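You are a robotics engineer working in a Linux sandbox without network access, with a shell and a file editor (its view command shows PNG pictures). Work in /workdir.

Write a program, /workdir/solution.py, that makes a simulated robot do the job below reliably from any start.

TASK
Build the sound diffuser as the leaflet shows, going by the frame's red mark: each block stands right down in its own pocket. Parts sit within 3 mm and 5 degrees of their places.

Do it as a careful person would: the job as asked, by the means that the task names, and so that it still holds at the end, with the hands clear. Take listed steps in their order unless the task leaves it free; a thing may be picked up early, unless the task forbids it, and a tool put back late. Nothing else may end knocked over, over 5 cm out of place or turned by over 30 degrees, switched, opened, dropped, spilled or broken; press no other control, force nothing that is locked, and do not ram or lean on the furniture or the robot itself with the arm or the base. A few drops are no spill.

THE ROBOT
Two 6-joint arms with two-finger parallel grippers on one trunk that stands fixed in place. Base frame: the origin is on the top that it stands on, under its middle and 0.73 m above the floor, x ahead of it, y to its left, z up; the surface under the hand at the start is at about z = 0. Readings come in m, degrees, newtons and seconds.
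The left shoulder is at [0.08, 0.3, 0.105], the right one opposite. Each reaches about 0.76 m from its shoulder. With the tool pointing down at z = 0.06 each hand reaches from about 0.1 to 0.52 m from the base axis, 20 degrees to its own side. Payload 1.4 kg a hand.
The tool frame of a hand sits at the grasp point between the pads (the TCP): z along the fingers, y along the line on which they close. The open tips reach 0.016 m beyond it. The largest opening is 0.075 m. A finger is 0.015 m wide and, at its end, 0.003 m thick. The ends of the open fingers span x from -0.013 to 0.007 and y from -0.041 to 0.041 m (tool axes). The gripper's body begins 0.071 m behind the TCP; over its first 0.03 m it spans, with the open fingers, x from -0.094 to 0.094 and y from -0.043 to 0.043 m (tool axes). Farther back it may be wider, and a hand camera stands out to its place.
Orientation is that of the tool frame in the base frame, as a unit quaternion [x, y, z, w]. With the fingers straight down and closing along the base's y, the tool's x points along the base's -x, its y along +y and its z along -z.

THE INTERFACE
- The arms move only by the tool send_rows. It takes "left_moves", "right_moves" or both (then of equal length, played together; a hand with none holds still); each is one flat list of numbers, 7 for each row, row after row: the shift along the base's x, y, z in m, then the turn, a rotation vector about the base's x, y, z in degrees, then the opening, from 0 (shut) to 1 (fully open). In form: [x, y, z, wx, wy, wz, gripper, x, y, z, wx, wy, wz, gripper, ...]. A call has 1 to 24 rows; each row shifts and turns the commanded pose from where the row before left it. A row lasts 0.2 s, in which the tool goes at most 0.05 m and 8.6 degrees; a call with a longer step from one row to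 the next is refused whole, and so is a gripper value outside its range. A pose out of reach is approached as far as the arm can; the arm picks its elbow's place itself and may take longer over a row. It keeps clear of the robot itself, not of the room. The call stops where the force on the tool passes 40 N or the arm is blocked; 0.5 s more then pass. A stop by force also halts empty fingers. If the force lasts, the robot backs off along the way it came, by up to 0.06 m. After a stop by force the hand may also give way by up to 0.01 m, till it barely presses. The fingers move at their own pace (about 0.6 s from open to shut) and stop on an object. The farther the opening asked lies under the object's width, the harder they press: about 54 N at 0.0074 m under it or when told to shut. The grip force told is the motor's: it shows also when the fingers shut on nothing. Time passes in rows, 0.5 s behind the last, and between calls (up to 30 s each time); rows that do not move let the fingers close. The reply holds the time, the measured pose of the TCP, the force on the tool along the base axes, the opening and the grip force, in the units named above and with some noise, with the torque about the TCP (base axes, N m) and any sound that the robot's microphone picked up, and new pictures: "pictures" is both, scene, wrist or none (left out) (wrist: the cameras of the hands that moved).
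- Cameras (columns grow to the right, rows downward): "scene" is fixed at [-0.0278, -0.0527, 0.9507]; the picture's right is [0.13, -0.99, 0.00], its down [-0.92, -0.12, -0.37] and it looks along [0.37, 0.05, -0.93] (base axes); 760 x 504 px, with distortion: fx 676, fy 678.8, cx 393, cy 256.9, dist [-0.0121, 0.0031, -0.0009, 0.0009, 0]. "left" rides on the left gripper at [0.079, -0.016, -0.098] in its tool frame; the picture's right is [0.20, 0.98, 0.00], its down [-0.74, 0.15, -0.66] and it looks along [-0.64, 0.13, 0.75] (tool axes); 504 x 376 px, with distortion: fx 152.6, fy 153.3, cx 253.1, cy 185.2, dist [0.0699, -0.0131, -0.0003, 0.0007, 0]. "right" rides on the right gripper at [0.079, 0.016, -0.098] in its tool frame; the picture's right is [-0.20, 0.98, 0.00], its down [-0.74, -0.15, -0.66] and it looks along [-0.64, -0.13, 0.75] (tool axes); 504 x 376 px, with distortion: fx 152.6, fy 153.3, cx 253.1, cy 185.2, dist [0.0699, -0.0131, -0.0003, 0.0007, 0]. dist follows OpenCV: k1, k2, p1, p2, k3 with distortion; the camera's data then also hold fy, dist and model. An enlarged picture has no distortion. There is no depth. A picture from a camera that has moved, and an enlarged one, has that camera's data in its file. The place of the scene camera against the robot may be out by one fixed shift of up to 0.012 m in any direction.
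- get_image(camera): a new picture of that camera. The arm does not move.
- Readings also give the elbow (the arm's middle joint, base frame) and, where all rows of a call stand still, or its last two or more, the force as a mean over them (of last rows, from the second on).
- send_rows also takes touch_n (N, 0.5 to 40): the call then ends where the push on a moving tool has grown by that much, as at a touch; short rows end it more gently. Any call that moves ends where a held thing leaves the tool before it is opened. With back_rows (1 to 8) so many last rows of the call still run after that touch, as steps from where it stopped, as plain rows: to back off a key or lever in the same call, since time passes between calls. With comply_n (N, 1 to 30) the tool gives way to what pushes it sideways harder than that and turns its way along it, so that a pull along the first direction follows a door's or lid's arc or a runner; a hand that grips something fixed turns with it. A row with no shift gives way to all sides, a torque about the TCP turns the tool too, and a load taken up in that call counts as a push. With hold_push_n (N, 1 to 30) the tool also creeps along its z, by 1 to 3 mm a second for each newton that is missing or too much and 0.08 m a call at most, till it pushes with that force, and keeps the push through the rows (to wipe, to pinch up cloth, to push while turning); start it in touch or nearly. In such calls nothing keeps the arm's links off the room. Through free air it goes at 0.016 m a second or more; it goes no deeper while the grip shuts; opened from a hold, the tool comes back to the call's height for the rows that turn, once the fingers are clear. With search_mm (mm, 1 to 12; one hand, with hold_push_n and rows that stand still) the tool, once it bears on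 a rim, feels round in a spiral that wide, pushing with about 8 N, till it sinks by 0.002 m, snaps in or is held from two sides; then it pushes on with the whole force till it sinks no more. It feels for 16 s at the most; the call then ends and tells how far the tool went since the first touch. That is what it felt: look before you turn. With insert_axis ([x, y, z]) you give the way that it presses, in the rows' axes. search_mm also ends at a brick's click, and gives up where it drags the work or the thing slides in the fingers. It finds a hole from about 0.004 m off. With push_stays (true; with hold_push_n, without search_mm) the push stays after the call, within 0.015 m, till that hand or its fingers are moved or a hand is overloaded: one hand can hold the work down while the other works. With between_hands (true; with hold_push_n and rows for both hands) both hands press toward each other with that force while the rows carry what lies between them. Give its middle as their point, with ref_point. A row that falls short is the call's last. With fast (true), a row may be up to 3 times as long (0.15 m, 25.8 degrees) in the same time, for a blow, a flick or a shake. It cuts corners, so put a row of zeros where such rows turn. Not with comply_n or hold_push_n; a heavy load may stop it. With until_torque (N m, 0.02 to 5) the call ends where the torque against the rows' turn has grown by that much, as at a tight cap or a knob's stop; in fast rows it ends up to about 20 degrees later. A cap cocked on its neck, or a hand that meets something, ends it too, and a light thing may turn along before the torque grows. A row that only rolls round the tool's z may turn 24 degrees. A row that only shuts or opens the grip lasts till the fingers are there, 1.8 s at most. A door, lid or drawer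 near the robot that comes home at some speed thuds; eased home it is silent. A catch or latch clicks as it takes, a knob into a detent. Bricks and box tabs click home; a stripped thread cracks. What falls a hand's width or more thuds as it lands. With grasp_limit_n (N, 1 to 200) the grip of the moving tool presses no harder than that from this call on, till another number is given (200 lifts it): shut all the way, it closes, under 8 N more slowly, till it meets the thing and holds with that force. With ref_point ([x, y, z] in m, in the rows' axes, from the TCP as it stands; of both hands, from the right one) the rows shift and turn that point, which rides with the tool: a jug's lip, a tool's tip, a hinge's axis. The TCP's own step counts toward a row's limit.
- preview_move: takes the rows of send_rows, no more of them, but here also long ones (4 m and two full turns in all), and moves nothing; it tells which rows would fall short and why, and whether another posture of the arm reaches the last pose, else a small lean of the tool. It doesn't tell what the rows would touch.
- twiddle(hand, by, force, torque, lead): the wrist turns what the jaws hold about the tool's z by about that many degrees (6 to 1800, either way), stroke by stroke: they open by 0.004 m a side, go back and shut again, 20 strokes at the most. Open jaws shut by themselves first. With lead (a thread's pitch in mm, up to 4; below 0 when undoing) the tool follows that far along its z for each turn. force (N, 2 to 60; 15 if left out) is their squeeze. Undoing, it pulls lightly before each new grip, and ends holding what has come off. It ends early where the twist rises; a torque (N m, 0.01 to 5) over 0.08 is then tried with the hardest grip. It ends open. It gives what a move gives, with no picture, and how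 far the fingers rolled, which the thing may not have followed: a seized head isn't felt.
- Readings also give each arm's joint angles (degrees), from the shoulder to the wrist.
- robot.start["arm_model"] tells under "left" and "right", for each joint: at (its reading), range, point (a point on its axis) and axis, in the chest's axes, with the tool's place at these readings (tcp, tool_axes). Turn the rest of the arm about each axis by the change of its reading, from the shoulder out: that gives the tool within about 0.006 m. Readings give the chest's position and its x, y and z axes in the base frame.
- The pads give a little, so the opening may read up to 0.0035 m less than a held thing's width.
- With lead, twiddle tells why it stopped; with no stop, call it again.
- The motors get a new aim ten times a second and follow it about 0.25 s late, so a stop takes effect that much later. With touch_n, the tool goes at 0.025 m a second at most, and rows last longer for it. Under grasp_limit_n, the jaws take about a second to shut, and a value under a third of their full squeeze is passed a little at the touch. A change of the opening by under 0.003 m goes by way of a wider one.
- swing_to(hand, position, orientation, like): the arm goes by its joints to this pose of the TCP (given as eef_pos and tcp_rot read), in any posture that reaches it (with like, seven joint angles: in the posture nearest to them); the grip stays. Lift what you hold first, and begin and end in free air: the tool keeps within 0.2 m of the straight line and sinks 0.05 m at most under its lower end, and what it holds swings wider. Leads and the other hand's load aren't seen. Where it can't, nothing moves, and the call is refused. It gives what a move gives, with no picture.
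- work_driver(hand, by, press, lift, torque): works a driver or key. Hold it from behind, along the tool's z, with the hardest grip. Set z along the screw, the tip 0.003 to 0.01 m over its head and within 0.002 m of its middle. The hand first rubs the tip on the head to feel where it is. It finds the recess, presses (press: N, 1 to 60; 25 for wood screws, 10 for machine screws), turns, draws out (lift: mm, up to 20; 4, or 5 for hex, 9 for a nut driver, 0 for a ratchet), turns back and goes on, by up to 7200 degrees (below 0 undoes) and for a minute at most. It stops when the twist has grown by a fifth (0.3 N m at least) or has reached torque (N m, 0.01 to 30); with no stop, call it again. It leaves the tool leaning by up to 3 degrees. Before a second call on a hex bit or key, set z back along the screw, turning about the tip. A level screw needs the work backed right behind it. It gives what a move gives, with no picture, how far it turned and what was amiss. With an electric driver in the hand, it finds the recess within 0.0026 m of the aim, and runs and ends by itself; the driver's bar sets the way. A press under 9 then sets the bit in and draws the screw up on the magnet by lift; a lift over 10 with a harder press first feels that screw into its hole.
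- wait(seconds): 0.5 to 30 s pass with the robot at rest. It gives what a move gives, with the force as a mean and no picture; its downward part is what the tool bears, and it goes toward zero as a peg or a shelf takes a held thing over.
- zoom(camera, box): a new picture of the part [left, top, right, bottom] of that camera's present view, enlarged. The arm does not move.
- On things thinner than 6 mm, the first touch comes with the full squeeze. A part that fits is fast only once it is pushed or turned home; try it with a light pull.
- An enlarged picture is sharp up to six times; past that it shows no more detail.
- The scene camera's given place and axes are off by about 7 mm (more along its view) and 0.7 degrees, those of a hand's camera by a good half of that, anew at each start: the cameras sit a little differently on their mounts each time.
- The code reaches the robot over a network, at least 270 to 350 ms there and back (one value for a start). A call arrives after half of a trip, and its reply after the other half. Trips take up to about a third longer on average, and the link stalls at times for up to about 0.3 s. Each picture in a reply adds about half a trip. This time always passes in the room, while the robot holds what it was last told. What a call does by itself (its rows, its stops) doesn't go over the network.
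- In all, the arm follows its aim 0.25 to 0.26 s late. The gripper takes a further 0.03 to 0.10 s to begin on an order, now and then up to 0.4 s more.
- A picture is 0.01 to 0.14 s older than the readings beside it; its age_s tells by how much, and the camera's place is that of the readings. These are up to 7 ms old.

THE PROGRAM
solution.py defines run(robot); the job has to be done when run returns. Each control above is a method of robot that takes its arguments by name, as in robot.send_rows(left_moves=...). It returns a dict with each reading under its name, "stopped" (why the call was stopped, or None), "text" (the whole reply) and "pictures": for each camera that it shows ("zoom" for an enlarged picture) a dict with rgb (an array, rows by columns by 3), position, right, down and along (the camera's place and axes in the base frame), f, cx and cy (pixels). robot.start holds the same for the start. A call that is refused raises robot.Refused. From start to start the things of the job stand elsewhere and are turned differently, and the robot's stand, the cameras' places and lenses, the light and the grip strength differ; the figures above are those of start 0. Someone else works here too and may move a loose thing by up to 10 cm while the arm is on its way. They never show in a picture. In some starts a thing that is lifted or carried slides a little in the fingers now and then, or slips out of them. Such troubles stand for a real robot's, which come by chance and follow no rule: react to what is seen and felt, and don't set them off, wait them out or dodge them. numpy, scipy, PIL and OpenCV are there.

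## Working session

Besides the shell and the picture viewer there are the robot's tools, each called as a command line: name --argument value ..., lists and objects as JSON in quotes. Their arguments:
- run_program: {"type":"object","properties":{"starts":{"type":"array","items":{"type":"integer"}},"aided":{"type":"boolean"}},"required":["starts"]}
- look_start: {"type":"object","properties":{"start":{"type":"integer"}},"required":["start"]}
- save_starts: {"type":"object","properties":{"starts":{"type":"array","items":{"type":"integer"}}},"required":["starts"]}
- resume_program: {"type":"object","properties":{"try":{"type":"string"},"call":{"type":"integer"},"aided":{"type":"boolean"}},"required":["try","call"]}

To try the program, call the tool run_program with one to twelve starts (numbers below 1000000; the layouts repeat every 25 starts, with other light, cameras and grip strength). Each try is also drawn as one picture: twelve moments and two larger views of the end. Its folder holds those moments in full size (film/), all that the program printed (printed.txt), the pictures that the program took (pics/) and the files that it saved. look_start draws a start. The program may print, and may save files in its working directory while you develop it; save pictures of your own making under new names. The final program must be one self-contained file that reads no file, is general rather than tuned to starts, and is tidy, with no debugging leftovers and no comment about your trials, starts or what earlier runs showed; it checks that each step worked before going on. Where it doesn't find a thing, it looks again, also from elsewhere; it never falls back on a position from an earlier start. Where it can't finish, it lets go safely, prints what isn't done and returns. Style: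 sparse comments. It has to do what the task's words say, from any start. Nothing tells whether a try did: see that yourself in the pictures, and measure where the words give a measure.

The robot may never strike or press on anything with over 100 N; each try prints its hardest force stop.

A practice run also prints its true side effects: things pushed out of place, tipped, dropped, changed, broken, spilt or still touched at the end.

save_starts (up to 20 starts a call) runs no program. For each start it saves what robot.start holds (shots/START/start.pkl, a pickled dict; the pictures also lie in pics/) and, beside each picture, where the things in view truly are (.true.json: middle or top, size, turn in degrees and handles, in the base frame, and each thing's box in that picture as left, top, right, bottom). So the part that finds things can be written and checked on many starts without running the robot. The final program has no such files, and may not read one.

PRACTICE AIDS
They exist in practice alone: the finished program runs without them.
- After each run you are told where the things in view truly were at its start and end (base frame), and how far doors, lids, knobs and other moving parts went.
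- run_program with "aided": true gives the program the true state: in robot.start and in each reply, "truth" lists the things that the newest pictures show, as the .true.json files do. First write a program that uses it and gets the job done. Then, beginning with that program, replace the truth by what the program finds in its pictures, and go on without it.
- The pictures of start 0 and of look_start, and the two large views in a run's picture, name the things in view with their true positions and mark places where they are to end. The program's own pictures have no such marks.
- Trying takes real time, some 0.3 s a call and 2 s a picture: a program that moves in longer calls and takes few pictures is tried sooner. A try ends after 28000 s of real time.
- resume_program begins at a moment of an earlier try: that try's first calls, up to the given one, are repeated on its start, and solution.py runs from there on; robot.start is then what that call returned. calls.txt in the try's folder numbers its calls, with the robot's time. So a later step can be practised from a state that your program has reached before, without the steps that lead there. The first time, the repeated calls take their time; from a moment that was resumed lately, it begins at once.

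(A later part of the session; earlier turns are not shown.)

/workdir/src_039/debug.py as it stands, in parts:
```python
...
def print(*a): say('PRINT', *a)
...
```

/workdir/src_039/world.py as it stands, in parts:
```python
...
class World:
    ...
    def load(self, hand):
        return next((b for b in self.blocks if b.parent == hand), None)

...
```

```bash
cd /workdir && cat src/kin.py && cat src/plan.py
```

```text
"""Builds the sound diffuser: sixteen blocks, each into its pocket of the frame, from the shortest to the longest.

The hands' cameras find the frame and the blocks by fitting their shapes to edges and colours. Every fit also
corrects the arms' and cameras' errors, and every pick and placement is checked in a new picture.
"""
import itertools
import math
import re

import cv2
import numpy as np
from scipy.spatial import KDTree
from scipy.spatial.transform import Rotation

RAD = math.pi / 180
HANDS = ("left", "right")
OTHER = dict(left="right", right="left")
X, Y, Z = range(3)
RANDOM = np.random.default_rng(0)


# ---------------------------------------------------------------- poses

def pose(R=None, p=(0, 0, 0)):
    R, p = np.eye(3) if R is None else R, np.asarray(p)
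    T = np.zeros((R.shape[:-2] or p.shape[:-1]) + (4, 4))
    T[..., :3, :3], T[..., :3, 3], T[..., 3, 3] = R, p, 1
    return T


def inv(T):
    return pose(T[:3, :3].T, -T[:3, :3].T @ T[:3, 3])


def apply(T, pts):
    return np.asarray(pts) @ T[:3, :3].T + T[:3, 3]


def rot(v):
    return cv2.Rodrigues(np.asarray(v, float))[0]


def rotvec(R):
    v = np.array([R[2, 1] - R[1, 2], R[0, 2] - R[2, 0], R[1, 0] - R[0, 1]]) / 2
    sine, cosine = np.linalg.norm(v), (R[0, 0] + R[1, 1] + R[2, 2] - 1) / 2
    if cosine < -0.9:
        return Rotation.from_matrix(R[:3, :3]).as_rotvec()
    return v * math.atan2(sine, cosine) / max(sine, 1e-15)


def turns(axis, angle):
    """Rotations about the x, y or z axis, for one angle or an array of them."""
    i, j = (axis + 1) % 3, (axis + 2) % 3
    R = np.zeros(np.shape(angle) + (3, 3))
    R[..., axis, axis] = 1
    R[..., i, i] = R[..., j, j] = np.cos(angle)
    R[..., j, i] = np.sin(angle)
    R[..., i, j] = -R[..., j, i]
    return R


def shifted(T, d):
    return pose(T[:3, :3], T[:3, 3] + d)


def nudged(T, x, about=None):
    """T turned by x[:3] about its own origin, or the given point, and shifted by x[3:]."""
    about = T[:3, 3] if about is None else about
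    R = rot(x[:3])
    return pose(R @ T[:3, :3], R @ (T[:3, 3] - about) + about + x[3:])


def nudge_all(T, xs):
    out = np.tile(T, (len(xs), 1, 1))
    out[:, :3, :3] = Rotation.from_rotvec(xs[:, :3]).as_matrix() @ T[:3, :3]
    out[:, :3, 3] += xs[:, 3:]
    return out


def tool_axes(yaw, lean):
    """Fingers down, closing across the heading yaw, the tips leaning ahead by lean."""
    return turns(Z, yaw) @ turns(Y, math.pi - lean)


def blend(A, B, t):
    return pose(rot(t * rotvec(B[:3, :3] @ A[:3, :3].T)) @ A[:3, :3], A[:3, 3] + t * (B[:3, 3] - A[:3, 3]))


def apart(A, B):
    return np.linalg.norm(A[:3, 3] - B[:3, 3]), np.linalg.norm(rotvec(A[:3, :3] @ B[:3, :3].T))


# ---------------------------------------------------------------- arm kinematics

class Kinematics:
    """Joints: base yaw, three pitches, the wrist's side tilt and its roll."""
    LOW = np.array([-140, -88, 2, -88, -88, -118]) * RAD
    HIGH = np.array([140, 118, 175, 88, 88, 118]) * RAD

    def __init__(self, model, chest):
        pts = np.array(model["point"]) + chest
        at = np.array(model["at"]) * RAD
        axes = np.array(model["tool_axes"])
        self.base = pts[0, :2]
        self.offset = np.linalg.norm(pts[1, :2] - self.base)
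        self.height = pts[1, 2]
        self.upper = np.linalg.norm(pts[3] - pts[1])
        fore = pts[4] - pts[3]
        self.fore = np.linalg.norm(fore)
        self.bend = math.acos(fore[2] / self.fore) - at[1] - at[3]
        side = np.array(model["axis"][5])
        wrist = pts[5] + side * ((pts[6] - pts[5]) @ side)
        self.neck = np.linalg.norm(wrist - pts[4])
        self.tcp = axes @ (np.array(model["tcp"]) + chest - wrist) * [1, 0, 1]

    def links(self, q):
        """Shoulder, elbow, the forearm's end and the wrist's centre."""
        angles = np.cumsum(q[..., :4] * [0, 1, 1, 1], -1) + [0, 0, self.bend, 0]
        lengths = np.array([0, self.upper, self.fore, self.neck])
        r = self.offset + np.cumsum(lengths * np.sin(angles), -1)
        z = self.height + np.cumsum(lengths * np.cos(angles), -1)
        return np.stack([self.base[0] + r * np.cos(q[..., :1]), self.base[1] + r * np.sin(q[..., :1]), z], -1)

    def forward(self, q):
        R = turns(Z, q[..., 0]) @ turns(Y, q[..., 1:4].sum(-1)) @ turns(X, q[..., 4]) @ turns(Z, q[..., 5])
        return pose(R, self.links(q)[..., 3, :] + R @ self.tcp)

    def inverse(self, T):
        """Out of reach, the elbow comes out straight."""
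        R = T[:3, :3]
        w = T[:3, 3] - R @ self.tcp
        dx, dy = w[0] - self.base[0], w[1] - self.base[1]
        yaw = math.atan2(dy, dx)
        M = turns(Z, -yaw) @ R
        pitch = math.atan2(M[0, 2], M[2, 2]) % (2 * math.pi)
        r = math.hypot(dx, dy) - self.offset - self.neck * math.sin(pitch)
        z = w[2] - self.height - self.neck * math.cos(pitch)
        c = (r * r + z * z - self.upper ** 2 - self.fore ** 2) / (2 * self.upper * self.fore)
        c = min(1, max(-1, c))
        elbow = math.acos(c)
        lift = math.atan2(r, z) - math.atan2(self.fore * math.sin(elbow), self.upper + self.fore * c)
        elbow -= self.bend
        return np.array([yaw, lift, elbow, pitch - lift - elbow,
                         -math.asin(min(1, max(-1, M[1, 2]))), math.atan2(M[1, 0], M[1, 1])])

    def room(self, q):
        """The least room that any joint has left; the elbow is kept from straightening."""
        return min((q - self.LOW).min(), (self.HIGH - q).min(), q[2] + self.bend - 12 * RAD)


# ---------------------------------------------------------------- planning

TRAVEL, RUNG = 0.02, 0.01
MAST = [(pose(turns(Y, -22 * RAD), [0.012, 0, 0.07]), np.array([[-0.02, -0.02, 0], [0.02, 0.02, 0.5]])),
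        (HERE, np.array([[-0.2, -0.06, 0.5], [0.05, 0.06, 1]]))]
ARM_FOOT = np.array([[-0.036, -0.036, 0], [0.036, 0.036, 0.07]])
# The controller keeps about OWN_ROOM round these cores of the mast's foot, the arm's base and the upper arm.
MAST_FOOT = np.array([[-0.011, -0.011, 0], [0.011, 0.011, 0.045]])
SHOULDER = np.array([[-0.02, -0.01, 0], [0, 0.01, 0.07]])
UPPER_ARM = np.array([[0, -0.005, -0.008], [0, 0.005, 0.26]])
OWN_ROOM = 0.045


class Planner:
    """Collision checks and paths for one arm, with the things as they are now known."""

    def __init__(self, world, hand, gap, load=None, without=()):
        self.world, self.hand, self.kin = world, hand, world.kin[hand]
        self.points, self.pivot = hand_points(hand, gap), np.zeros((1, 3))
        self.camera_end = len(self.points)
        if load is not None:
            self.pivot = apply(load[1], CORNERS * FINE[load[0]].bounds[1])
            pts = apply(load[1], block_points(load[0]))
            self.points = np.r_[self.points, np.c_[pts, np.zeros(len(pts))]]
        self.doubtful = []
        self.boxes = world.zones + MAST + [(T, LEAFLET) for T in world.leaflets]
        self.boxes += [(pose(None, world.foot(h)), ARM_FOOT) for h in HANDS]
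        self.boxes += [(world.pose(t), FINE[t.kind].bounds) for t in world.things()
                       if t not in without and t.parent not in HANDS]
        other = OTHER[hand]
        q = world.kin[other].inverse(world.reading[other]) if world.parked(other) else PARK[other]
        skin = hand_points(other, OPENING)
        skin = apply(world.tool_at(other, q), np.r_[skin[::9], skin[-5:]][:, :3])
        self.other = np.r_[arm_balls(world.kin[other], q[None])[0], np.c_[skin, np.full(len(skin), 0.04)]]

    def own_room(self, qs):
        tools, swing = self.kin.forward(qs), turns(Z, qs[:, 0])
        pts = self.points[:, :3] @ tools[:, :3, :3].transpose(0, 2, 1) + tools[:, None, :3, 3]
        low = box_distance((pts - self.world.foot(self.hand)) @ swing, np.eye(4), SHOULDER)
        high = box_distance((pts - self.kin.links(qs)[:, :1]) @ (swing @ turns(Y, qs[:, 1])), np.eye(4), UPPER_ARM)
        return (np.min([low, high, box_distance(pts, HERE, MAST_FOOT)], 0) - self.points[:, 3]).min(1) - OWN_ROOM

    def clearance(self, qs):
        """The least distance from anything, for each set of angles."""
        qs, points = np.array(qs), self.points
        tools = self.world.tool_at(self.hand, qs)
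        pts = points[:, :3] @ tools[:, :3, :3].transpose(0, 2, 1) + tools[:, None, :3, 3]
        balls = arm_balls(self.kin, qs)
        few = np.r_[0:len(points):5, self.camera_end - 5:self.camera_end]
        least = np.minimum(self.own_room(qs) + 0.01, (pts[..., 2] - points[:, 3]).min(1))
        pts = np.concatenate([pts, balls[:, 3:, :3]], 1)
        radius = np.r_[points[:, 3], balls[0, 3:, 3]]
        few = np.r_[few, len(points):len(radius)]
        for T, box in self.boxes:
            near = np.flatnonzero((box_distance(pts[:, few], T, box) - radius[few]).min(1) < 0.07)
            if len(near):
                least[near] = np.minimum(least[near], (box_distance(pts[near], T, box) - radius).min(1))
        for T, box in self.doubtful:
            room = (box_distance(pts, T, box) - radius).min(1)
            least = np.minimum(least, np.maximum(room, 0.009 + 0.03 * room))
        other = np.linalg.norm(pts[:, few, None] - self.other[:, :3], axis=3) - self.other[:, 3]
        return np.minimum(least, (other.min(2) - radius[few]).min(1) - 0.01)

    def climb(self, q, rise):
        """Straight up, the fingers swinging outward where the wrist needs it."""
        path, T = [q], self.world.tool_at(self.hand, q)
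        for _ in range(round(rise / RUNG)):
            T = shifted(T, [0, 0, RUNG])
            axis = np.array([math.sin(path[-1][0]), -math.cos(path[-1][0]), 0])
            ends = apply(T, self.pivot)
            about = ends[np.argsort(ends[:, 2])[:4]].mean(0)
            for swing in np.arange(0, 6, 0.5) * RAD:
                S = nudged(T, np.r_[swing * axis, 0, 0, 0], about)
                q = self.world.angles(self.hand, S, min(3 * RAD, self.kin.room(path[0])))
                if q is not None:
                    break
            if q is None:
                break
            path.append(q)
            T = S
        return path

    def line(self, a, b):
        n = int(np.abs((b - a) * [0.5, 0.5, 0.45, 0.3, 0.25, 0.15]).sum() / 0.015) + 1
        return [a + (b - a) * k / n for k in range(n + 1)]

    def column(self, q, rise=0.2):
        """The part of the climb from q that is no tighter than q itself, and the clearance along it."""
        path = self.climb(q, rise)
        room = self.clearance(path)
        tight = np.flatnonzero(room < min(room[0] - 0.001, 0.002))
        n = tight[0] if len(tight) else len(path)
        return path[:n], room[:n]

    def route(self, a, b, above=0.0, tries=100):
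        """Three legs from a to b, or to that far above it: up, across and down. None if there is no way."""
        height = [self.world.tool_at(self.hand, q)[2, 3] for q in (a, b)]
        columns = [self.column(q, max(height) + 0.16 - z) for q, z in zip((a, b), height)]
        (up, up_room), (down, down_room) = columns
        exits, last = [], min(round(above / RUNG), len(down) - 1)
        for room, low in ((up_room, 0), (down_room, last)):
            clear = low + np.flatnonzero(room[low:] >= min(TRAVEL, room[low:].max()))
            exits.append(np.union1d(clear[::3], clear[-1:]))
        pairs = sorted(((i, j) for i in exits[0] for j in exits[1]),
                       key=lambda p: p[0] + p[1] + 0.5 * abs((height[0] - height[1]) / RUNG + p[0] - p[1]))

        def clear(path, i, j):
            need = min(TRAVEL - 0.004, max(up_room[i], 0) - 0.0005, max(down_room[j], 0.008) - 0.001)
            return self.clearance(path[1::4] or path).min() >= need and self.clearance(path).min() >= need

        for i, j in pairs:
            across = self.line(up[i], down[j])
            if clear(across, i, j):
                return [up[:i + 1], across, down[last:j + 1][::-1]]
        for _ in range(tries):
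            i, j = pairs[RANDOM.integers(len(pairs))]
            via = (up[i] + down[j]) / 2 + RANDOM.normal(size=6) * [0.2, 0.3, 0.3, 0.3, 0.25, 0.5]
            via[1] -= 0.25
            if self.kin.room(via) > 2 * RAD and self.clearance([via])[0] >= TRAVEL:
                across = self.line(up[i], via) + self.line(via, down[j])[1:]
                if clear(across, i, j):
                    return [up[:i + 1], across, down[last:j + 1][::-1]]
        return None

    def viewpoints(self, target, radius, earlier):
        """Angles from which the hand's camera has a good view of a patch of the table, the best first."""
        qs = RANDOM.uniform(np.array([-125, -45, 45, 30, -50, -112]) * RAD,
                            np.array([125, 45, 145, 84, 50, 112]) * RAD, (20000, 6))
        tools = self.world.tool_at(self.hand, qs)
        cameras = tools @ self.world.mounted(self.hand)
        ray = target - cameras[:, :3, 3]
        c = (ray[:, None] + radius * np.r_[AXES[:2], -AXES[:2], 0.3 * AXES[2:]]) @ cameras[:, :3, :3]
        shown = (np.abs(c[..., 0]) < 1.5 * c[..., 2]) & (c[..., 1] > -1.1 * c[..., 2]) & (c[..., 1] < 0.15 * c[..., 2])
        distance = np.linalg.norm(ray, axis=1)
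        fresh = np.min([np.linalg.norm(cameras[:, :3, 3] - p, axis=1) for p in earlier] + [0 * distance + 0.15], 0)
        merit = 3 * shown.mean(1) - ray[:, 2] / distance - distance + 3 * fresh - 2 * (tools[:, 2, 3] < 0.14)
        for batch in np.argsort(-merit)[:3000].reshape(-1, 50):
            yield from qs[batch[self.clearance(qs[batch]) >= TRAVEL]]


def arm_balls(kin, qs):
    """Spheres along the upper arm (the first five), the forearm and the wrist."""
    shoulder, elbow, end, wrist = kin.links(qs).transpose(1, 0, 2)[:, :, None]
    ahead = np.cross(turns(Z, qs[:, :1])[..., 1], end - wrist) / kin.neck
    t = np.linspace(0, 1, 5)[:, None]
    centres = np.concatenate([shoulder + t * (elbow - shoulder), elbow + t[1:] * (end - elbow),
                              wrist, wrist + 0.06 * ahead], 1)
    return np.dstack([centres, np.tile([0.04] * 4 + [0.05] + [0.04] * 6, (len(qs), 1))])


# ---------------------------------------------------------------- choosing a move

WIDE_GAP, OPEN_GAP, RELEASE_GAP, GATE, APPROACH = 0.068, 0.055, 0.049, 0.004, 0.06
# A hook's tip starts this high and this far behind the block, and bears down by SINK as it draws.
HOOK_HEIGHT, LEAD, SINK = 0.023, 0.005, 0.01
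QUARTERS = pose(turns(Z, np.arange(4) * math.pi / 2))
SYMMETRIES = np.r_[QUARTERS, pose(turns(X, math.pi)) @ QUARTERS]


def holds(kind, leans=(10, 0, 20, 30, 38, -10, -20, -30)):
    """Poses of the tool at the top end of a block, in the block's axes, each with its cost."""
    found = []
    for lean in leans:
        R = tool_axes(0, lean * RAD)
        for depth, cost in ((0.019, 0), (0.013, 1)) if kind else ((0.012, 0), (0.009, 1.5)):
            height = LENGTHS[kind] / 2 - depth - (R @ [0, 0, FINGER[0, 0]])[2]
            found.append((pose(R, [-(R @ PAD)[0], 0, height]), cost + (abs(lean - 10) / 25) ** 2))
    return found


def steep_holds(kind):
    """Holds from a slant, which can stand a lying block up."""
    found = []
    for lean in (46, 52, 58, 64, 70, -40, -46, -52):
        R = tool_axes(0, lean * RAD)
        for side in (0, 0.006, 0.012):
            at = np.array([-math.copysign(side, lean), 0, LENGTHS[kind] / 2 - 0.011])
            found.append((pose(R, at - R @ PAD), 2 + 100 * side))
    return found


def tilted_holds(kind):
    """Pinches from the side, good enough to slide a standing block."""
    found = []
    for tilt, lean, side in grid([-18, -54, -0.012], [19, 64, 0.013], [6, 9, 0.012]):
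        R = turns(X, tilt * RAD) @ tool_axes(0, lean * RAD)
        at = np.array([side, 0, LENGTHS[kind] / 2 - 0.004 - SIDE / 2 * abs(tilt) * RAD])
        found.append((pose(R, at - R @ PAD), (tilt / 30) ** 2 + (lean / 90) ** 2 + 20 * abs(side)))
    return found


def side_holds(kind):
    """Holds across a lying block."""
    return [(pose(R, [-0.007, 0, along * LENGTHS[kind]] - R @ PAD), 3 * abs(along) + abs(lean - 100) / 20)
            for lean in (100, 90, 115, 130, 75) for R in [tool_axes(0, lean * RAD)] for along in (0, 0.25, -0.25)]


def hook_holds(T, kind, way, R):
    """Shut fingers with the axes R, just behind a block at T that is to go that way, in the block's axes.
    They best slant over a low block's upper edge and meet a taller one with their tips."""
    outline = np.hstack([finger_corners(0, side).reshape(-1, 4, 3) for side in (1, -1)])
    pts = np.linspace(outline[:5], outline[1:6], 5).reshape(-1, 3) @ R.transpose(0, 2, 1)
    tips = pts[np.arange(len(R)), pts[..., Z].argmin(1)]
    depth = apply(T, CORNERS * FINE[kind].bounds[1])[:, Z].max() - HOOK_HEIGHT
    ahead = np.where(pts[..., Z] < tips[:, Z:] + depth, pts @ way, -1)
    foremost = ahead > ahead.max(1, keepdims=True) - 0.0015
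    touch = (pts * foremost[..., None]).sum(1) / foremost.sum(1)[:, None]
    behind = T[:3, 3] - way * (1 / np.abs(way @ T[:3, :3] / FINE[kind].bounds[1]).max() + LEAD)
    slant = np.arctan2((touch - tips) @ way, depth) - 45 * RAD * (depth < 0.025)
    return zip(inv(T) @ pose(R, np.c_[(behind - touch)[:, :2], HOOK_HEIGHT - tips[:, Z]]), 3 * slant ** 2)


class Stop:
    """One end of a move. The block is at seat in the anchor's axes, the tool at hold in the block's."""

    def __init__(self, anchor, seat, hold, cost, gap, pocket=None):
        self.anchor, self.seat, self.hold, self.cost, self.gap, self.pocket = anchor, seat, hold, cost, gap, pocket
        self.q = self.open = None

    def pose(self, world):
        return world.pose(self.anchor) @ self.seat

    def tool(self, world, rise=0.0):
        return shifted(self.pose(world) @ self.hold, [0, 0, rise])

    def gate(self, world):
        """Where the tool is when the block's foot is just over the rim of its pocket, or the table."""
        return self.tool(world, GATE + (RIM - FLOOR if self.pocket else 0))


def reachable(planner, stops, least, rise):
    """The stops at which the hand has room and from which it can rise straight, the easiest first."""
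    world, kept = planner.world, []
    for stop in stops:
        tool = stop.tool(world)
        stop.q = world.angles(planner.hand, tool, 4 * RAD) if tool[2, 2] < -0.3 else None
        if stop.q is not None and world.angles(planner.hand, shifted(tool, [0, 0, rise])) is not None:
            kept.append(stop)
    rooms = planner.clearance([stop.q for stop in kept]) if kept else []
    for stop, room in zip(kept, rooms):
        stop.cost += max(0, 1 - room / (least + 0.008)) * 3 + max(0, 1 - planner.kin.room(stop.q) / (12 * RAD))
        stop.cost += 3 * sum(np.abs(stop.q - q).max() < 4 * RAD for q in world.mishaps[planner.hand])
    return sorted((stop for stop, room in zip(kept, rooms) if room >= least), key=lambda stop: stop.cost)


def picks(world, hand, block, grips, without=()):
    stops = []
    for gap in [OPEN_GAP] if world.level(block) else [WIDE_GAP, OPEN_GAP]:
        every = [Stop(block, turn, hold, cost, gap) for turn in SYMMETRIES for hold, cost in grips]
        stops += reachable(Planner(world, hand, gap, None, [block, *without]), every, 0.003, 0.02)
    if stops:
        eyes = np.array([(stop.tool(world, 0.04) @ world.mounted(hand))[:3, 3] for stop in stops])
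        hidden = [np.any([hidden_by(boxes, T, corner, eyes) for boxes, T in world.solids([block, world.frame])], 0)
                  for corner in sorted(world.corners(block), key=lambda p: p[Z])[4:]]
        for stop, share in zip(stops, np.mean(hidden, 0)):
            stop.cost += 3 * share
    return stops


def hooks(planner, block, way):
    """A search, ever narrower, for the slants at which a hook has most room."""
    yaw, tilt, lean = grid([0, -40, -52], [360, 41, 53], [15, 20, 13]).T * RAD
    T, R = planner.world.pose(block), turns(Z, yaw) @ turns(X, tilt) @ tool_axes(0, lean)
    for least, step in ((-0.005, 6), (0.001, 3), (0.004, 2), (0.005, 0)):
        every = [Stop(block, HERE, *grip, 0) for grip in hook_holds(T, block.kind, way, R)]
        stops = reachable(planner, every, least, 0.02)
        if not stops:
            break
        R = np.array([T[:3, :3] @ stop.hold[:3, :3] @ rot(RANDOM.normal(size=3) * step * RAD * (k > 0))
                      for stop in stops[:12] for k in range(14)])
    return stops


def places(world, hand, goals, grips, without=()):
    """A goal is a pose in the frame's axes, a cost, and a pocket or else None for the table."""
    stops = [Stop(world.frame, seat, hold, cost, RELEASE_GAP, pocket)
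             for goal, cost, pocket in goals for seat in goal @ QUARTERS for hold, _ in grips]
    return reachable(Planner(world, hand, RELEASE_GAP, None, without), stops, 0.001, 0.03)


def way_in(arms, hand, block, stop, without=()):
    """Whether there is a clear column over the stop, for the open hand and for the block in it."""
    if stop.open is None:
        world, picking, lifted = arms.world, stop.anchor is block, [block, *without]
        q = stop.q if picking else world.angles(hand, stop.gate(world))
        room = Planner(world, hand, SIDE, (block.kind, inv(stop.hold)), lifted).column(q)[1]
        column, empty = Planner(world, hand, stop.gap, None, without if picking else lifted).column(stop.q)
        stop.open = (room.max() > 0.012 and (picking or room[0] > -0.002)
                     and empty[3:].max(initial=0) > 0.012 and arms.allows(hand, column[:8]))
    return stop.open


def best_move(arms, blocks, goals, grips, without=()):
    """The easiest hand, pick and place that bring one of the blocks to one of the goals, or None."""
    world, pairs = arms.world, []
    for hand in filter(world.calibrated, HANDS):
        starts = [start for block in blocks for start in picks(world, hand, block, grips, without)]
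        usable = [grip for grip in grips if any(start.hold is grip[0] for start in starts)]
        ends = places(world, hand, goals, usable, [*without, *(blocks if len(blocks) == 1 else [])])
        ways = {pocket: pocket is not None and sum(end.pocket == pocket for end in ends) for _, _, pocket in goals}
        pairs += [(start.cost + end.cost + start.anchor.failures + 0.01 * ways[end.pocket] + 0.3 * world.parked(hand)
                   + 0.2 * abs(start.q[5] - end.q[5]), hand, start, end)
                  for start in starts for end in ends if end.hold is start.hold]
    routes = 0
    for _, hand, start, end in sorted(pairs, key=lambda pair: pair[0]):
        block = start.anchor
        if way_in(arms, hand, block, start, without) and way_in(arms, hand, block, end, without):
            carry = Planner(world, hand, SIDE, (block.kind, inv(start.hold)), [block, *without])
            if carry.route(start.q, world.angles(hand, end.gate(world)), tries=20):
                return hand, start, end
            routes += 1
            if routes > 12:
                break
    return None


def stroke(shift, gap):
    """The way of a pinch, or of a hook if the fingers are shut, that shifts a block."""
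    return shift + [0, 0, 0.003] if gap else shift * (1 + LEAD / np.linalg.norm(shift)) - [0, 0, SINK]


def best_slide(arms, block, goals, without=()):
    """A hand, a pinch or a hook, and an end that slide the block to where it can be gripped, or None."""
    world, T, gone = arms.world, arms.world.pose(block), [block, *without]
    hands = sorted(filter(world.calibrated, HANDS), key=lambda h: np.linalg.norm(world.foot(h) - T[:3, 3]))
    for gap, hand in itertools.product((OPEN_GAP, 0), hands):
        planner, shifts = Planner(world, hand, gap, None, gone), []
        for end in places(world, hand, goals, (holds if abs(T[Z, Z]) > 0.9 else side_holds)(block.kind), gone):
            shift = (end.pose(world) - T)[:3, 3] * [1, 1, 0]
            if len(shifts) > 7 or any(np.allclose(shift, other) for other in shifts):
                continue
            if not gap:
                starts = hooks(planner, block, shift / np.linalg.norm(shift))
            elif not shifts:
                grips = itertools.product(SYMMETRIES, tilted_holds(block.kind))
                starts = reachable(planner, [Stop(block, turn, *grip, gap) for turn, grip in grips], 0.008, 0.02)
            shifts.append(shift)
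            for start in starts[:16]:
                tool = start.tool(world)
                path, aims = ([world.angles(hand, shifted(tool, t * step)) for t in np.linspace(0, 1, 12)]
                              for step in (shift, stroke(shift, gap)))
                if any(q is None for q in path + aims):
                    continue
                load = block.kind, inv(tool) @ shifted(T, [0, 0, 0.012])
                room = Planner(world, hand, gap, load, gone).clearance(path)
                column, empty = Planner(world, hand, gap, None, without).column(start.q, APPROACH)
                if (room.min() > min(0.008, room[0] - 0.001) and planner.clearance(aims).min() > 0
                        and empty[0] > 0 and min(len(column), len(planner.column(path[-1], APPROACH)[0])) > 3
                        and planner.route(arms.q(hand), start.q, APPROACH, 20)
                        and arms.allows(hand, aims[::-2] + column)):
                    return hand, start, end
    return None
```

```bash
cd /workdir && cat src/job.py
```

```text
# ---------------------------------------------------------------- keeping track of things

UNSEEN_LEAFLETS = (pose(turns(Y, LEAFLET_LEAN), [0.39, 0, 0]), np.array([[0, -1, 0], [0.3, 1, 0.31]]))
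UNSEEN_THINGS = (HERE, np.array([[0.12, -1, -1], [1, 1, 0.17]]))
UNSEEN_BLOCKS = (HERE, np.array([[-1, -1, -1], [1, 1, 0.11]]))
OVER_FRAME = np.array([[-OUTER, -OUTER, 0], [OUTER, OUTER, 0.16]])
# How far a thing may have shifted unnoticed: on the table, in the fingers, in its pocket.
NUDGED, SLID, UNSEATED = spread([0, 0, 4], [5, 5, 0]), spread([0, 16, 0], [2, 0, 13]), spread(3, [2, 2, 5])


def around(point, radius, height=0.1):
    return point * [1, 1, 0] + np.r_[radius * AXES[:2], -radius * AXES[:2], height * AXES[2:]]


class Lookout:
    """Moves the hands about and finds the frame, the leaflets and the blocks."""

    def __init__(self, robot):
        self.world = World(robot.start)
        self.arms = Arms(robot, self.world)
        self.first = [self.arms.wrap(robot.start["pictures"][h], h) for h in HANDS]
        self.world.zones = [UNSEEN_LEAFLETS, UNSEEN_THINGS]
        self.eyes, self.spots, self.bare, self.unseen = [], None, None, 1

    def planner(self, hand):
        w, block = self.world, self.world.load(hand)
        return Planner(w, hand, max(self.arms.grip[hand], self.arms.gap(hand)), block and (block.kind, w.local(block)))

    def travel(self, planner, q, above=0.0):
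        """Goes to the angles q, or to that far above them."""
        hand = planner.hand
        for _ in range(3):
            legs = planner.route(self.arms.q(hand), q, above)
            if legs is None:
                raise Trouble("no clear way")
            if self.arms.follow(hand, legs, 0.03 if self.world.load(hand) else 0.04):
                return
        raise Trouble("the arm falls short")

    def rise(self, hand, height):
        self.arms.follow(hand, [self.planner(hand).column(self.arms.q(hand), height)[0]], 0.015)

    def aloft(self, hand):
        """A planner that also keeps clear of blocks whose places are not known."""
        w, planner = self.world, self.planner(hand)
        planner.doubtful = [UNSEEN_BLOCKS] + [(w.pose(w.frame), OVER_FRAME)] * w.frame.known
        return planner

    def park(self, hand):
        if not self.world.parked(hand):
            self.travel(self.aloft(hand), PARK[hand])

    def use(self, hand):
        self.park(OTHER[hand])

    def view(self, hand, target, radius=0.17):
        """A picture of a patch of the table, from a place not used lately."""
        self.use(hand)
        planner = self.aloft(hand)
        for q, _ in zip(planner.viewpoints(target * [1, 1, 0], radius, self.eyes[-8:]), range(6)):
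            try:
                self.travel(planner, q)
            except Trouble:
                continue
            pic = self.arms.look(hand, around(target, radius + 0.03))
            self.eyes.append(pic.T[:3, 3])
            return pic
        raise Trouble("no place to look from")

    def viewer(self, point):
        w = self.world
        hands = list(filter(w.load, HANDS)) or list(filter(w.calibrated, HANDS)) or HANDS
        return min(hands, key=lambda h: np.linalg.norm(w.foot(h) - point) + 0.08 * w.parked(h))

    def sight_frame(self, pic):
        w = self.world
        seen = w.sight(pic, w.frame, [NUDGED], SEEN if w.calibrated(pic.camera) else 0.65)
        w.sightings[pic.camera] += bool(seen)
        return seen

    def find_frame(self, *hints):
        """Returns the picture in which it is found."""
        w = self.world
        hints = [*hints, *(T[:3, 3] for T in frame_guesses(self.arms.scene())[:2])]
        for hint in hints + [np.array([0.3, y, 0]) for y in (0, -0.3, 0.3, -0.15, 0.15, 0)]:
            pic = self.view(self.viewer(hint), hint)
            for T in frame_guesses(pic, 0.08):
                before = w.x.copy(), w.P.copy(), w.frame.T
                w.set(w.frame, T, spread([0.1, 0.1, 8], [30, 30, 0.3]))
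                if w.sight(pic, w.frame, least=0.68):
                    w.sightings[pic.camera] += 1
                    return pic
                w.x, w.P, w.frame.T = before
        raise Trouble("the frame is not found")

    def raise_hands(self):
        w, arms = self.world, self.arms
        for hand, pic in zip(HANDS, self.first):
            w.sight(pic, w.fingers[hand], least=0.5)
            planner = self.planner(hand)
            up = planner.climb(arms.q(hand), 0.08)
            arms.follow(hand, [up, planner.line(up[-1], PARK[hand])])

    def sight_leaflets(self, pictures):
        w = self.world
        pictures = pictures + [pic for pic in self.first if w.calibrated(pic.camera)]
        self.realign(pictures)
        w.leaflets = [T for score, T in find_leaflets(pictures, w.pose(w.frame)[:3, 3]) if score > 0.14]

    def survey(self):
        w = self.world
        pictures = [self.find_frame()]
        middle = w.pose(w.frame)[:3, 3]
        hands = [h for h in HANDS if abs(w.foot(h)[1] - middle[1]) < 0.55]
        patches = [np.array([x, middle[1] + y, 0]) for x, y in
                   ((0.18, 0.22), (0.42, 0.22), (0.45, 0), (0.42, -0.22), (0.18, -0.22), (0.12, 0))]
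        for hand in sorted(hands, key=w.parked):
            for _ in range(5):
                if not w.calibrated(hand):
                    pictures.append(self.view(hand, middle))
                    self.sight_frame(pictures[-1])
            for patch in patches:
                if hand == min(hands, key=lambda h: np.linalg.norm(w.foot(h) - patch)):
                    pictures.append(self.view(hand, patch))
                    self.sight_frame(pictures[-1])
        self.sight_leaflets(pictures)
        for T in w.leaflets:
            corner = min(apply(T, LEAFLET * [0, 1, 0]), key=lambda p: np.linalg.norm(p - middle))
            pictures.append(self.view(self.viewer(corner), corner, 0.12))
            self.sight_frame(pictures[-1])
        self.sight_leaflets(pictures)
        w.zones = [(HERE, np.array([[0.12, middle[1] + 0.43, -1], [1, 2, 0.19]])),
                   (HERE, np.array([[0.12, -2, -1], [1, middle[1] - 0.45, 0.19]]))]
        self.spots = grid([0.03, middle[1] - 0.38, 0], [0.6, middle[1] + 0.39, 1e-3], 0.02)
        self.search(pictures)
        self.realign(pictures)
        solids, self.bare = w.solids(), 0
        for pic in pictures:
            like, in_view = pic.colour_at(self.spots, TABLE)
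            self.bare += (like - 0.25) * (in_view & pic.unhidden(self.spots, solids))

    def realign(self, pictures):
        for hand in HANDS:
            self.world.new_posture(hand)
        for pic in pictures:
            pic.T = self.world.camera(pic)

    def find_blocks(self, pictures, near, looks):
        """Fits the missing blocks: standing ones first, then, near a point, fallen ones.
        Returns the places of fits that are faint or on the frame and have not yet had that many looks."""
        w, found, faint = self.world, [], []
        self.realign(pictures)
        F, flat = w.pose(w.frame), spread([0.1, 0.1, 3], [5, 5, 0.3])
        for kind in (TEAL, ORANGE, BROWN, CREAM):
            missing = [b for b in w.blocks if b.kind == kind and not b.known]
            if not missing:
                continue
            solids = w.solids()
            fits = [(*fit, flat) for fit in table_fits(pictures, kind, False, F[1, 3], solids)]
            if near is not None and sum(score > 0.75 and w.rests(kind, T) for score, T, _ in fits) < len(missing):
                seated = [(score, T) for score, T in pocket_fits(pictures, kind, F, solids) if w.rests(kind, T)]
                loose = loose_fits(pictures, kind, near, [T for _, T in seated], solids)
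                fits += [(*fit, flat / 3) for fit in seated] + [(score - 0.06, T, spread(3, 4)) for score, T in loose]
                fits += [(*fit, flat) for fit in table_fits(pictures, kind, True, F[1, 3], solids)]
            for score, T, sigma in sorted(fits, key=lambda fit: -fit[0]):
                if missing and score > 0.52 and w.rests(kind, T):
                    block, plain = missing.pop(), score > 0.68 and not w.over_frame(T)
                    if plain or sum(pic.judge(kind, T, solids)[1] > 0.5 for pic in pictures) >= looks:
                        found.append(block)
                        w.set(block, T, sigma)
                    else:
                        faint.append(T[:3, 3])
        for pic in pictures if found else []:
            w.new_posture(pic.camera)
            for block in found:
                w.sight(pic, block, [NUDGED], 0.6)
        for block in found:
            w.count_in(block)
        self.realign(pictures)
        return faint

    def traces(self, pictures, kinds):
        """For each spot of the table, how much it shows the colour of such a block that nothing known accounts for."""
        solids, votes = [(boxes + [[-0.012], [0.012]], T) for boxes, T in self.world.solids()], 0
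        for pic in pictures:
            table, in_view = pic.colour_at(self.spots, TABLE)
            like = np.max([pic.colour_at(self.spots, kind)[0] for kind in kinds], 0)
            votes += np.maximum(like - table - 0.3, -0.3) * (in_view & pic.unhidden(self.spots, solids))
        return np.clip(votes, 0, 1) * (self.bare > -0.1)

    def search(self, pictures, near=None, views=8):
        """Looks at what has been seen least, first near a point and at traces, till all blocks are found."""
        w, spots, focus, scenes, heed = self.world, self.spots + [0, 0, 0.02], near, [], 2
        close = np.linalg.norm(spots[:, None] - spots, axis=2) < 0.09
        for k in range(views + 1):
            faint = self.find_blocks(pictures, focus, 4 * (k < views)) if len(pictures) > 1 else []
            solids, kinds, unseen = w.solids(), {b.kind for b in w.blocks if not b.known}, self.unseen
            for pic in pictures:
                unseen = unseen * (1 - 0.6 * pic.colour_at(spots, TABLE)[1] * pic.unhidden(spots, solids))
            if k == views or not kinds:
                self.unseen = unseen if kinds else 1
                return
            chance = unseen * (np.all([box_distance(spots, T, boxes[0]) > 0 for boxes, T in solids], 0) + 0.05)
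            if near is not None:
                if k == 3:
                    for hand in HANDS:
                        self.park(hand)
                    scenes.append(self.arms.scene())
                distance = np.linalg.norm(spots - near * [1, 1, 0], axis=1)
                chance = (chance + 0.02) * (0.03 + np.exp(-(distance / 0.1) ** 2))
                chance += heed * self.traces(pictures + scenes, kinds)
            best = (close @ chance).argmax()
            spot = faint[0] if faint else spots[best]
            focus, heed = None if near is None else spot, heed * (1 - 0.3 * close[best])
            pictures.append(self.view(self.viewer(spot), spot, 0.13))
            self.check(pictures[-1])

    def check(self, pic, *first):
        """Sights what the picture should show and forgets the loose blocks that are not there.
        Tells whether the frame, or what stands in it, is seen in its place."""
        w = self.world
        seen = {block: w.sight(pic, block, [UNSEATED, 3 * UNSEATED] if block.pocket else [NUDGED]) for block in first}
        seen[w.frame] = self.sight_frame(pic)
        for block in w.blocks:
            if block.known and block not in seen and block.parent not in HANDS:
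                seen[block] = w.sight(pic, block, [] if block.pocket else [NUDGED])
        seated = [seen.get(block) for block in w.blocks if block.pocket]
        confirmed = seen[w.frame] or seated.count(True) > 1 + 2 * seated.count(False)
        for block in w.blocks:
            if seen.get(block) is False:
                # A block that is still being looked for may hide it.
                block.misses += bool(confirmed) and all(b.known for b in w.blocks)
                if block in first or not block.pocket or block.misses > 1:
                    w.forget(block)
            elif seen.get(block):
                block.misses = 0
                if block in first and block.pocket:
                    w.set(block, w.pose(block), spread(3, 4))
                w.count_in(block)
        return confirmed


# ---------------------------------------------------------------- the job

SQUEEZE, PATIENCE, STEPS = 0.03, 16, 90
# Heights of a block's foot over the pocket's floor: just above the rim, and deep enough to let go.
HOVER, INSIDE = 0.019, 0.0075
# Tilts at which a block is put on the table; a short one that is let go on its edge settles upright.
FLAT, ON_EDGE = 90 * RAD, 25 * RAD


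class Job(Lookout):

    def pockets(self, kind):
        return [(pocket_pose(*pocket), 0, pocket) for pocket in self.world.vacant(kind)]

    def table_map(self, without):
        """For each spot of the table, the room round it and how well it suits as a place to put a block."""
        w, spots = self.world, self.spots
        room = np.min([box_distance(spots + [0, 0, 0.02], w.pose(t), FINE[t.kind].bounds)
                       for t in w.things() if t not in without], 0)
        room = np.min([room, KDTree(spots[self.bare < -0.1]).query(spots)[0] + 0.01,
                       *(box_distance(spots + [0, 0, 0.02], T, LEAFLET) - 0.04 for T in w.leaflets)], 0)
        reach = np.min([np.abs(np.linalg.norm(spots - w.foot(h), axis=1) - 0.3) for h in HANDS if w.calibrated(h)], 0)
        distance = np.linalg.norm(spots - w.pose(w.frame)[:3, 3], axis=1)
        return room, 1 + 20 * np.minimum(room, 0.08) - 3 * reach - 2 * distance

    def slides(self, block, without=()):
        """Goals on bare table within a short slide of the block."""
        T, (room, merit) = self.world.pose(block), self.table_map([block, *without])
        distance = np.linalg.norm(self.spots - T[:3, 3] * [1, 1, 0], axis=1)
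        merit = (2 + merit - 80 * distance ** 2) * (room > 0.025) * (distance > 0.045)
        return [(inv(self.world.pose(self.world.frame)) @ pose(T[:3, :3], S[:3, 3] + [0, 0, T[Z, 3]]), 0.1 * k, None)
                for k, S in enumerate(peaks(pose(None, self.spots), merit, 0, 16, 0.025))]

    def clearings(self, block, tilt=0, avoid=None, away=0):
        """Goals on bare table with room round them, where an arm works at ease."""
        w, spots, length = self.world, self.spots, LENGTHS[block.kind]
        F, (room, merit) = w.pose(w.frame), self.table_map([block])
        merit *= room > max(0.042, length / 2 * math.sin(tilt) + 0.025)
        if avoid is not None:
            merit *= KDTree(avoid * [1, 1, 0]).query(spots)[0] > away
        if avoid is not None or tilt == FLAT:
            merit *= np.linalg.norm(spots - w.pose(block)[:3, 3] * [1, 1, 0], axis=1) > 0.06
        goals, height = [], (length * math.cos(tilt) + SIDE * math.sin(tilt)) / 2
        for k, T in enumerate(peaks(pose(None, spots), merit, 0, 8, 0.05)):
            foot = min((w.foot(h) for h in HANDS if w.calibrated(h)), key=lambda p: np.linalg.norm(p - T[:3, 3]))
< truncated lines 290-310 >
... """A move that takes one of the blocks into a pocket."""
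        kind = blocks[0].kind
        return self.due(kind) and best_move(self.arms, blocks, self.pockets(kind), holds(kind), without)

    def way_out(self, block, without=()):
        """A move that takes the block to a better place on the table."""
        w, kind = self.world, block.kind
        ways = [(0, holds(kind) + steep_holds(kind))]
        if abs(w.pose(block)[Z, Z]) < 0.9:
            ways += [(ON_EDGE, steep_holds(kind))] * (kind == CREAM) + [(FLAT, side_holds(kind))]
        moves = (best_move(self.arms, [block], self.clearings(block, tilt), grips, without) for tilt, grips in ways)
        move = next(filter(None, moves), None)
        if not move and w.level(block) and not w.over_frame(w.pose(block)):
            move = best_slide(self.arms, block, self.slides(block, without), without)
        return move

    def make_room(self, block, way):
        """A move that takes away one of the loose blocks that bar the block's way."""
        w = self.world
        others = [b for b in w.blocks if b.known and not b.pocket and b is not block]
        move = others and way(others)
        if not move:
            return None
        for other in sorted(others, key=lambda b: -apart(w.pose(b), w.pose(block))[0]):
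            fewer = [b for b in others if b is not other]
            easier = fewer and way(fewer)
            if easier:
                others, move = fewer, easier
        hand, start, end = move
        tools = start.tool(w), end.pose(w) @ start.hold, end.tool(w)
        swept = np.vstack([apply(T, hand_points(hand, OPEN_GAP)[:, :3]) for T in tools])
        moves = (best_move(self.arms, [b], self.clearings(b, 0, swept, away), holds(b.kind) + steep_holds(b.kind))
                 for away in (0.11, 0.07, 0.04) for b in others)
        return next(filter(None, moves), None)

    def detour(self, blocks):
        """A move on the table that makes way for a move into a pocket."""
        for block in sorted(blocks, key=lambda b: b.failures):
            move = block.failures > 1 and self.make_room(block, lambda others: self.way_home([block], others))
            move = move or self.way_out(block) or self.make_room(block, lambda others: self.way_out(block, others))
            if move:
                block.failures += 1
                return move
        return None

    def above(self, hand, T, rise):
        """The pose of the tool that far up the climb from T."""
        q = self.world.angles(hand, T, 0)
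        if q is None:
            raise Trouble("out of reach")
        return self.world.tool_at(hand, self.planner(hand).climb(q, rise)[-1])

    def approach(self, hand, stop):
        """Brings the fingers down to a block, with two looks at it on the way."""
        w, arms, block = self.world, self.arms, stop.anchor
        planned = stop.pose(w)

        def look(radius):
            known = len(w.things())
            self.check(arms.look(hand, around(planned[:3, 3], radius, 2 * planned[2, 3])), block)
            if len(w.things()) < known or block.pocket or apart(stop.pose(w), planned)[0] > 0.012:
                raise Trouble("a block is not where it was")
            return block.score > SEEN

        self.use(hand)
        arms.grip[hand] = stop.gap
        self.travel(self.planner(hand), stop.q, APPROACH)
        seen = look(0.13)
        arms.steer(hand, self.above(hand, stop.tool(w), 0.03))
        if not look(0.06) and not seen and block.failures % 4 != 3:
            w.forget(block)
            raise Trouble("the block is not made out")
        for rise in (0.01, 0):
            if arms.steer(hand, self.above(hand, stop.tool(w), rise), touch_n=12):
                self.rise(hand, 0.04)
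                w.forget(block)
                raise Trouble("the fingers do not get down to the block")

    def slide(self, hand, start, end):
        """Draws a block that cannot be gripped squarely where it is over the table, with a pinch or a hook."""
        w, arms, block = self.world, self.arms, start.anchor
        arms.set_gap(hand, start.gap)
        self.approach(hand, start)
        for _ in range(2):
            if w.tool(hand)[Z, 3] > start.tool(w)[Z, 3] + 0.0015:
                arms.steer(hand, start.tool(w), touch_n=12)
        before, planned, shift = w.tool(hand), w.pose(block), (end.pose(w) - start.pose(w))[:3, 3] * [1, 1, 0]
        arms.set_gap(hand, min(SQUEEZE, start.gap))
        arms.steer(hand, shifted(w.tool(hand), stroke(shift, start.gap)), 0.006)
        arms.set_gap(hand, start.gap)
        if not start.gap:
            arms.steer(hand, shifted(w.tool(hand), -LEAD * shift / np.linalg.norm(shift)))
        for _ in range(5):
            if w.tool(hand)[Z, 3] < before[Z, 3] + 0.035:
                w.set(block, shifted(planned, (w.tool(hand) - before)[:3, 3] * [1, 1, 0]), NUDGED)
                self.rise(hand, 0.03)
        self.find_again(block)

    def find_again(self, block):
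        self.world.forget(block)
        self.search([], block.T[:3, 3])

    def pick(self, hand, stop):
        w, arms, block = self.world, self.arms, stop.anchor
        self.approach(hand, stop)
        arms.set_gap(hand, SQUEEZE)
        if not 0.036 < arms.gap(hand) < 0.045:
            w.forget(block)
            raise Trouble("the grip has failed")
        held, ideal = inv(w.tool(hand)) @ stop.pose(w), inv(stop.hold)
        tip = rotvec(held[:3, :3] @ ideal[:3, :3].T) * [0, 1, 0]
        w.set(block, pose(rot(tip) @ ideal[:3, :3], held[:3, 3] * [1, 0, 1]), spread([1, 2, 1], [2, 0.7, 2]), hand)
        block.astray = False

    def sight_load(self, hand, stop):
        """One picture of the held block and its goal."""
        w, block = self.world, self.world.load(hand)
        pic = self.arms.look(hand, np.r_[w.corners(block), around(stop.pose(w)[:3, 3], 0.08, 0)])
        seen = w.sight(pic, block, [SLID])
        if seen is False or not seen and block.failures < 4:
            raise Astray("the block is not made out in the hand")
        stop.hold = inv(w.local(block))
        if not self.check(pic) and stop.pocket:
            self.find_frame(w.pose(w.frame)[:3, 3])
            raise Trouble("the frame was not where it had been")

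    def foot(self, hand, stop):
        """Where the held block's lower end is from its goal."""
        w, block = self.world, self.world.load(hand)
        goal = apply(stop.pose(w), CORNERS * FINE[block.kind].bounds[1])
        return (w.corners(block) - goal)[np.argsort(goal[:, 2])[:4]].mean(0)

    def lower(self, hand, stop, height):
        """Brings the held block down to that height over its goal, in steps that also correct its place."""
        rises = np.arange(height + 0.01, self.foot(hand, stop)[Z] + 0.003, 0.025)[::-1]
        for rise in [*rises, height]:
            for _ in range(4):
                why = self.arms.steer(hand, self.above(hand, stop.tool(self.world, height), rise - height), touch_n=12)
                off = np.abs(self.foot(hand, stop))
                if why or off[:2].max() < 0.004:
                    break
            touched = why and why not in SHORTFALLS
            if touched and off[Z] > height + 0.006 or not why and off[:2].max() > 0.008:
                raise Astray("the block meets something on its way down")
            if touched:
                return

    def insert(self, hand, stop):
        w, arms, aim = self.world, self.arms, np.array([0, 0, HOVER])
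        self.lower(hand, stop, HOVER + 0.003)
        self.sight_load(hand, stop)
        for _ in range(8):
            for _ in range(4):
                why = arms.steer(hand, shifted(stop.tool(w), aim), touch_n=12)
                before = self.foot(hand, stop)
                if why or np.abs((before - aim) / [0.0007, 0.0007, 0.003]).max() < 1:
                    break
            if np.abs(before[:2]).max() > 0.005:
                break
            w.loosen(w.frame, spread([0, 0, 0.2], [0.7, 0.7, 0]))
            touched = arms.steer(hand, shifted(stop.tool(w, -0.001), aim * [1, 1, 0]), touch_n=8)
            if INSIDE < self.foot(hand, stop)[Z] < 0.0115:
                arms.steer(hand, stop.tool(w, -0.001 if touched else 0.004), touch_n=12)
            self.sight_load(hand, stop)
            after = self.foot(hand, stop)
            if after[Z] > HOVER + 0.006 or not w.level(w.load(hand)):
                break
            if after[Z] < INSIDE:
                return
            # It stands on the rim: the next try allows for the way the arm drifts on its way down.
            aim[:2] = np.clip((aim + before - after)[:2] / 2, -0.002, 0.002)
            arms.steer(hand, shifted(w.tool(hand), [0, 0, HOVER + 0.003 - after[Z]]))
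        raise Trouble("the block does not go in")

    def set_down(self, hand, stop):
        self.lower(hand, stop, 0.008)
        for _ in range(3):
            touched = self.arms.steer(hand, stop.tool(self.world, -0.004), touch_n=7)
            if not touched or self.foot(hand, stop)[Z] < 0.004:
                return
        raise Trouble("the block does not reach the table")

    def place(self, hand, stop):
        w, arms, block = self.world, self.arms, self.world.load(hand)
        stop.hold = planned = inv(w.local(block))
        planner, q = self.planner(hand), w.angles(hand, stop.gate(w), 0)
        if q is None:
            raise Trouble("the goal is out of reach")
        if block.astray:
            self.travel(self.aloft(hand), q, 0.05)
            return self.let_go(hand)
        self.travel(planner, q, RUNG * max(2, np.argmax(planner.column(q)[1] > 0.01)))
        self.sight_load(hand, stop)
        shift, turn = apart(stop.hold, planned)
        if shift > 0.005 or turn > 4 * RAD:
            print(f"{NAMES[block.kind]} block: it has slid in the fingers")
            return
        (self.insert if stop.pocket else self.set_down)(hand, stop)
        arms.set_gap(hand, RELEASE_GAP)
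        if stop.pocket:
            w.set(block, stop.seat, IN_POCKET, w.frame, stop.pocket)
        else:
            w.set(block, stop.pose(w), spread([0.1, 0.1, 3], [3, 3, 0.3]))
        self.rise(hand, 0.05)
        if not w.level(block):
            return self.find_again(block)
        self.check(arms.look(hand, around(stop.pose(w)[:3, 3], 0.1)), block)
        if not block.known or block.pocket != stop.pocket:
            raise Trouble("the block is not where it was put")

    def new_goal(self, hand):
        """Where the block in the hand can go as it is now held."""
        w, block = self.world, self.world.load(hand)
        grips = [(inv(w.local(block)), 0)]
        due = self.due(block.kind) and not block.astray and block.failures % 4 != 3 and block.failures < PATIENCE
        for goals in [self.pockets(block.kind)] * due + [self.clearings(block, tilt) for tilt in (0, FLAT)]:
            stops = places(w, hand, goals, grips)
            for stop in sorted(stops, key=lambda stop: stop.cost + 2 * np.abs(stop.q - self.arms.q(hand)).max()):
                if way_in(self.arms, hand, block, stop):
                    return stop
        return None

    def let_go(self, hand):
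        """Lowers the block onto whatever is under it."""
        w, block = self.world, self.world.load(hand)
        try:
            self.arms.steer(hand, shifted(w.tool(hand), [0, 0, -w.corners(block)[:, Z].min() - 0.01]), touch_n=7)
        finally:
            self.arms.set_gap(hand, OPEN_GAP)
            w.forget(block)
        self.rise(hand, 0.08)

    def carry_out(self, hand, start, end):
        """Makes a move, or goes on with the block that the hand holds."""
        w, arms = self.world, self.arms
        block = start.anchor if start else w.load(hand)
        try:
            if start and start.hold is not end.hold:
                return self.slide(hand, start, end)
            if start:
                self.pick(hand, start)
            self.place(hand, end)
        except Trouble as trouble:
            print(f"{NAMES[block.kind]} block: {trouble}")
            block.failures += 1
            block.astray |= isinstance(trouble, Astray)
            w.mishaps[hand].append((end if w.load(hand) or not start else start).q)
            if w.load(hand) and arms.gap(hand) < 0.036:
                w.forget(block)
            if not w.load(hand):
                arms.set_gap(hand, start.gap if start else OPEN_GAP)
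                self.rise(hand, min(0.06, 0.19 - w.tool(hand)[Z, 3]))

    def inspect(self):
        """Looks the finished diffuser over. True if every block still stands in its pocket."""
        w = self.world
        for _ in range(3):
            middle = w.pose(w.frame)[:3, 3]
            self.check(self.view(self.viewer(middle), middle, 0.12))
        return all(b.pocket for b in w.blocks)

    def step(self):
        """Does the next thing. False when there is none left."""
        w = self.world
        hand = next(filter(w.load, HANDS), None)
        lost = [b for b in w.blocks if not b.known and b.failures < PATIENCE]
        if hand:
            end = w.load(hand).failures < PATIENCE + 3 and self.new_goal(hand)
            if end:
                self.carry_out(hand, None, end)
            else:
                self.let_go(hand)
        elif lost:
            lost[0].failures += 2
            self.search([], w.pose(w.frame if lost[0].T is HERE else lost[0])[:3, 3])
        elif all(b.pocket for b in w.blocks):
            return not self.inspect()
        else:
            move = self.choose()
            stuck = [b for b in w.blocks if not b.pocket and b.failures < PATIENCE and self.due(b.kind)]
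            if move:
                self.carry_out(*move)
            elif stuck:
                print(f"{NAMES[stuck[0].kind]} block: no way to move it is found")
                stuck[0].failures += 3
                self.find_again(stuck[0])
            else:
                return False
        return True

    def attempt(self, action, *args):
        """False only where the action says that it has nothing more to do."""
        try:
            return action(*args) is not False
        except Trouble as trouble:
            print(trouble)
            return True

    def work(self):
        w = self.world
        self.attempt(self.raise_hands)
        for _ in range(3):
            if self.bare is None:
                self.attempt(self.survey)
        for left in range(STEPS * (self.bare is not None), 0, -1):
            if left == 5:
                for block in w.blocks:
                    block.failures = PATIENCE
            if not self.attempt(self.step):
                break
        for hand in HANDS * 2:
            self.attempt(self.park, hand)
        missing = [NAMES[b.kind] for b in w.blocks if not b.pocket]
        if missing:
            print("Blocks that are not in their pockets:", ", ".join(missing))
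        else:
            print("All sixteen blocks stand in their pockets.")


def run(robot):
    Job(robot).work()
```

```bash
cd /workdir && cat > t100.py <<'EOF'
import pickle, numpy as np, sys
np.set_printoptions(precision=3, suppress=True, linewidth=200)
exec(open('dev.py').read())
log = pickle.load(open('runs/039_start63019/log.pkl','rb'))
for e in log:
    if e[0]=='call' and 203<=e[1]<=220:
        kw = {k:(np.array(v).reshape(-1,7) if k.endswith('moves') else v) for k,v in e[3].items()}
        print('----', e[1], e[2])
        for k,v in kw.items():
            if k.endswith('moves'): print(k, len(v), v[:2], v.sum(0))
            else: print(k, v)
        r = e[4]
        if isinstance(r, dict):
            t = r.get('text','')
            print('\n'.join(l for l in t.split('\n') if not l.startswith('right_') and not l.startswith('chest'))[:1500])
EOF
python3 t100.py
```

```text
Traceback (most recent call last):
  File "/workdir/t100.py", line 6, in <module>
    if e[0]=='call' and 203<=e[1]<=220:
       ~^^^
KeyError: 0
```

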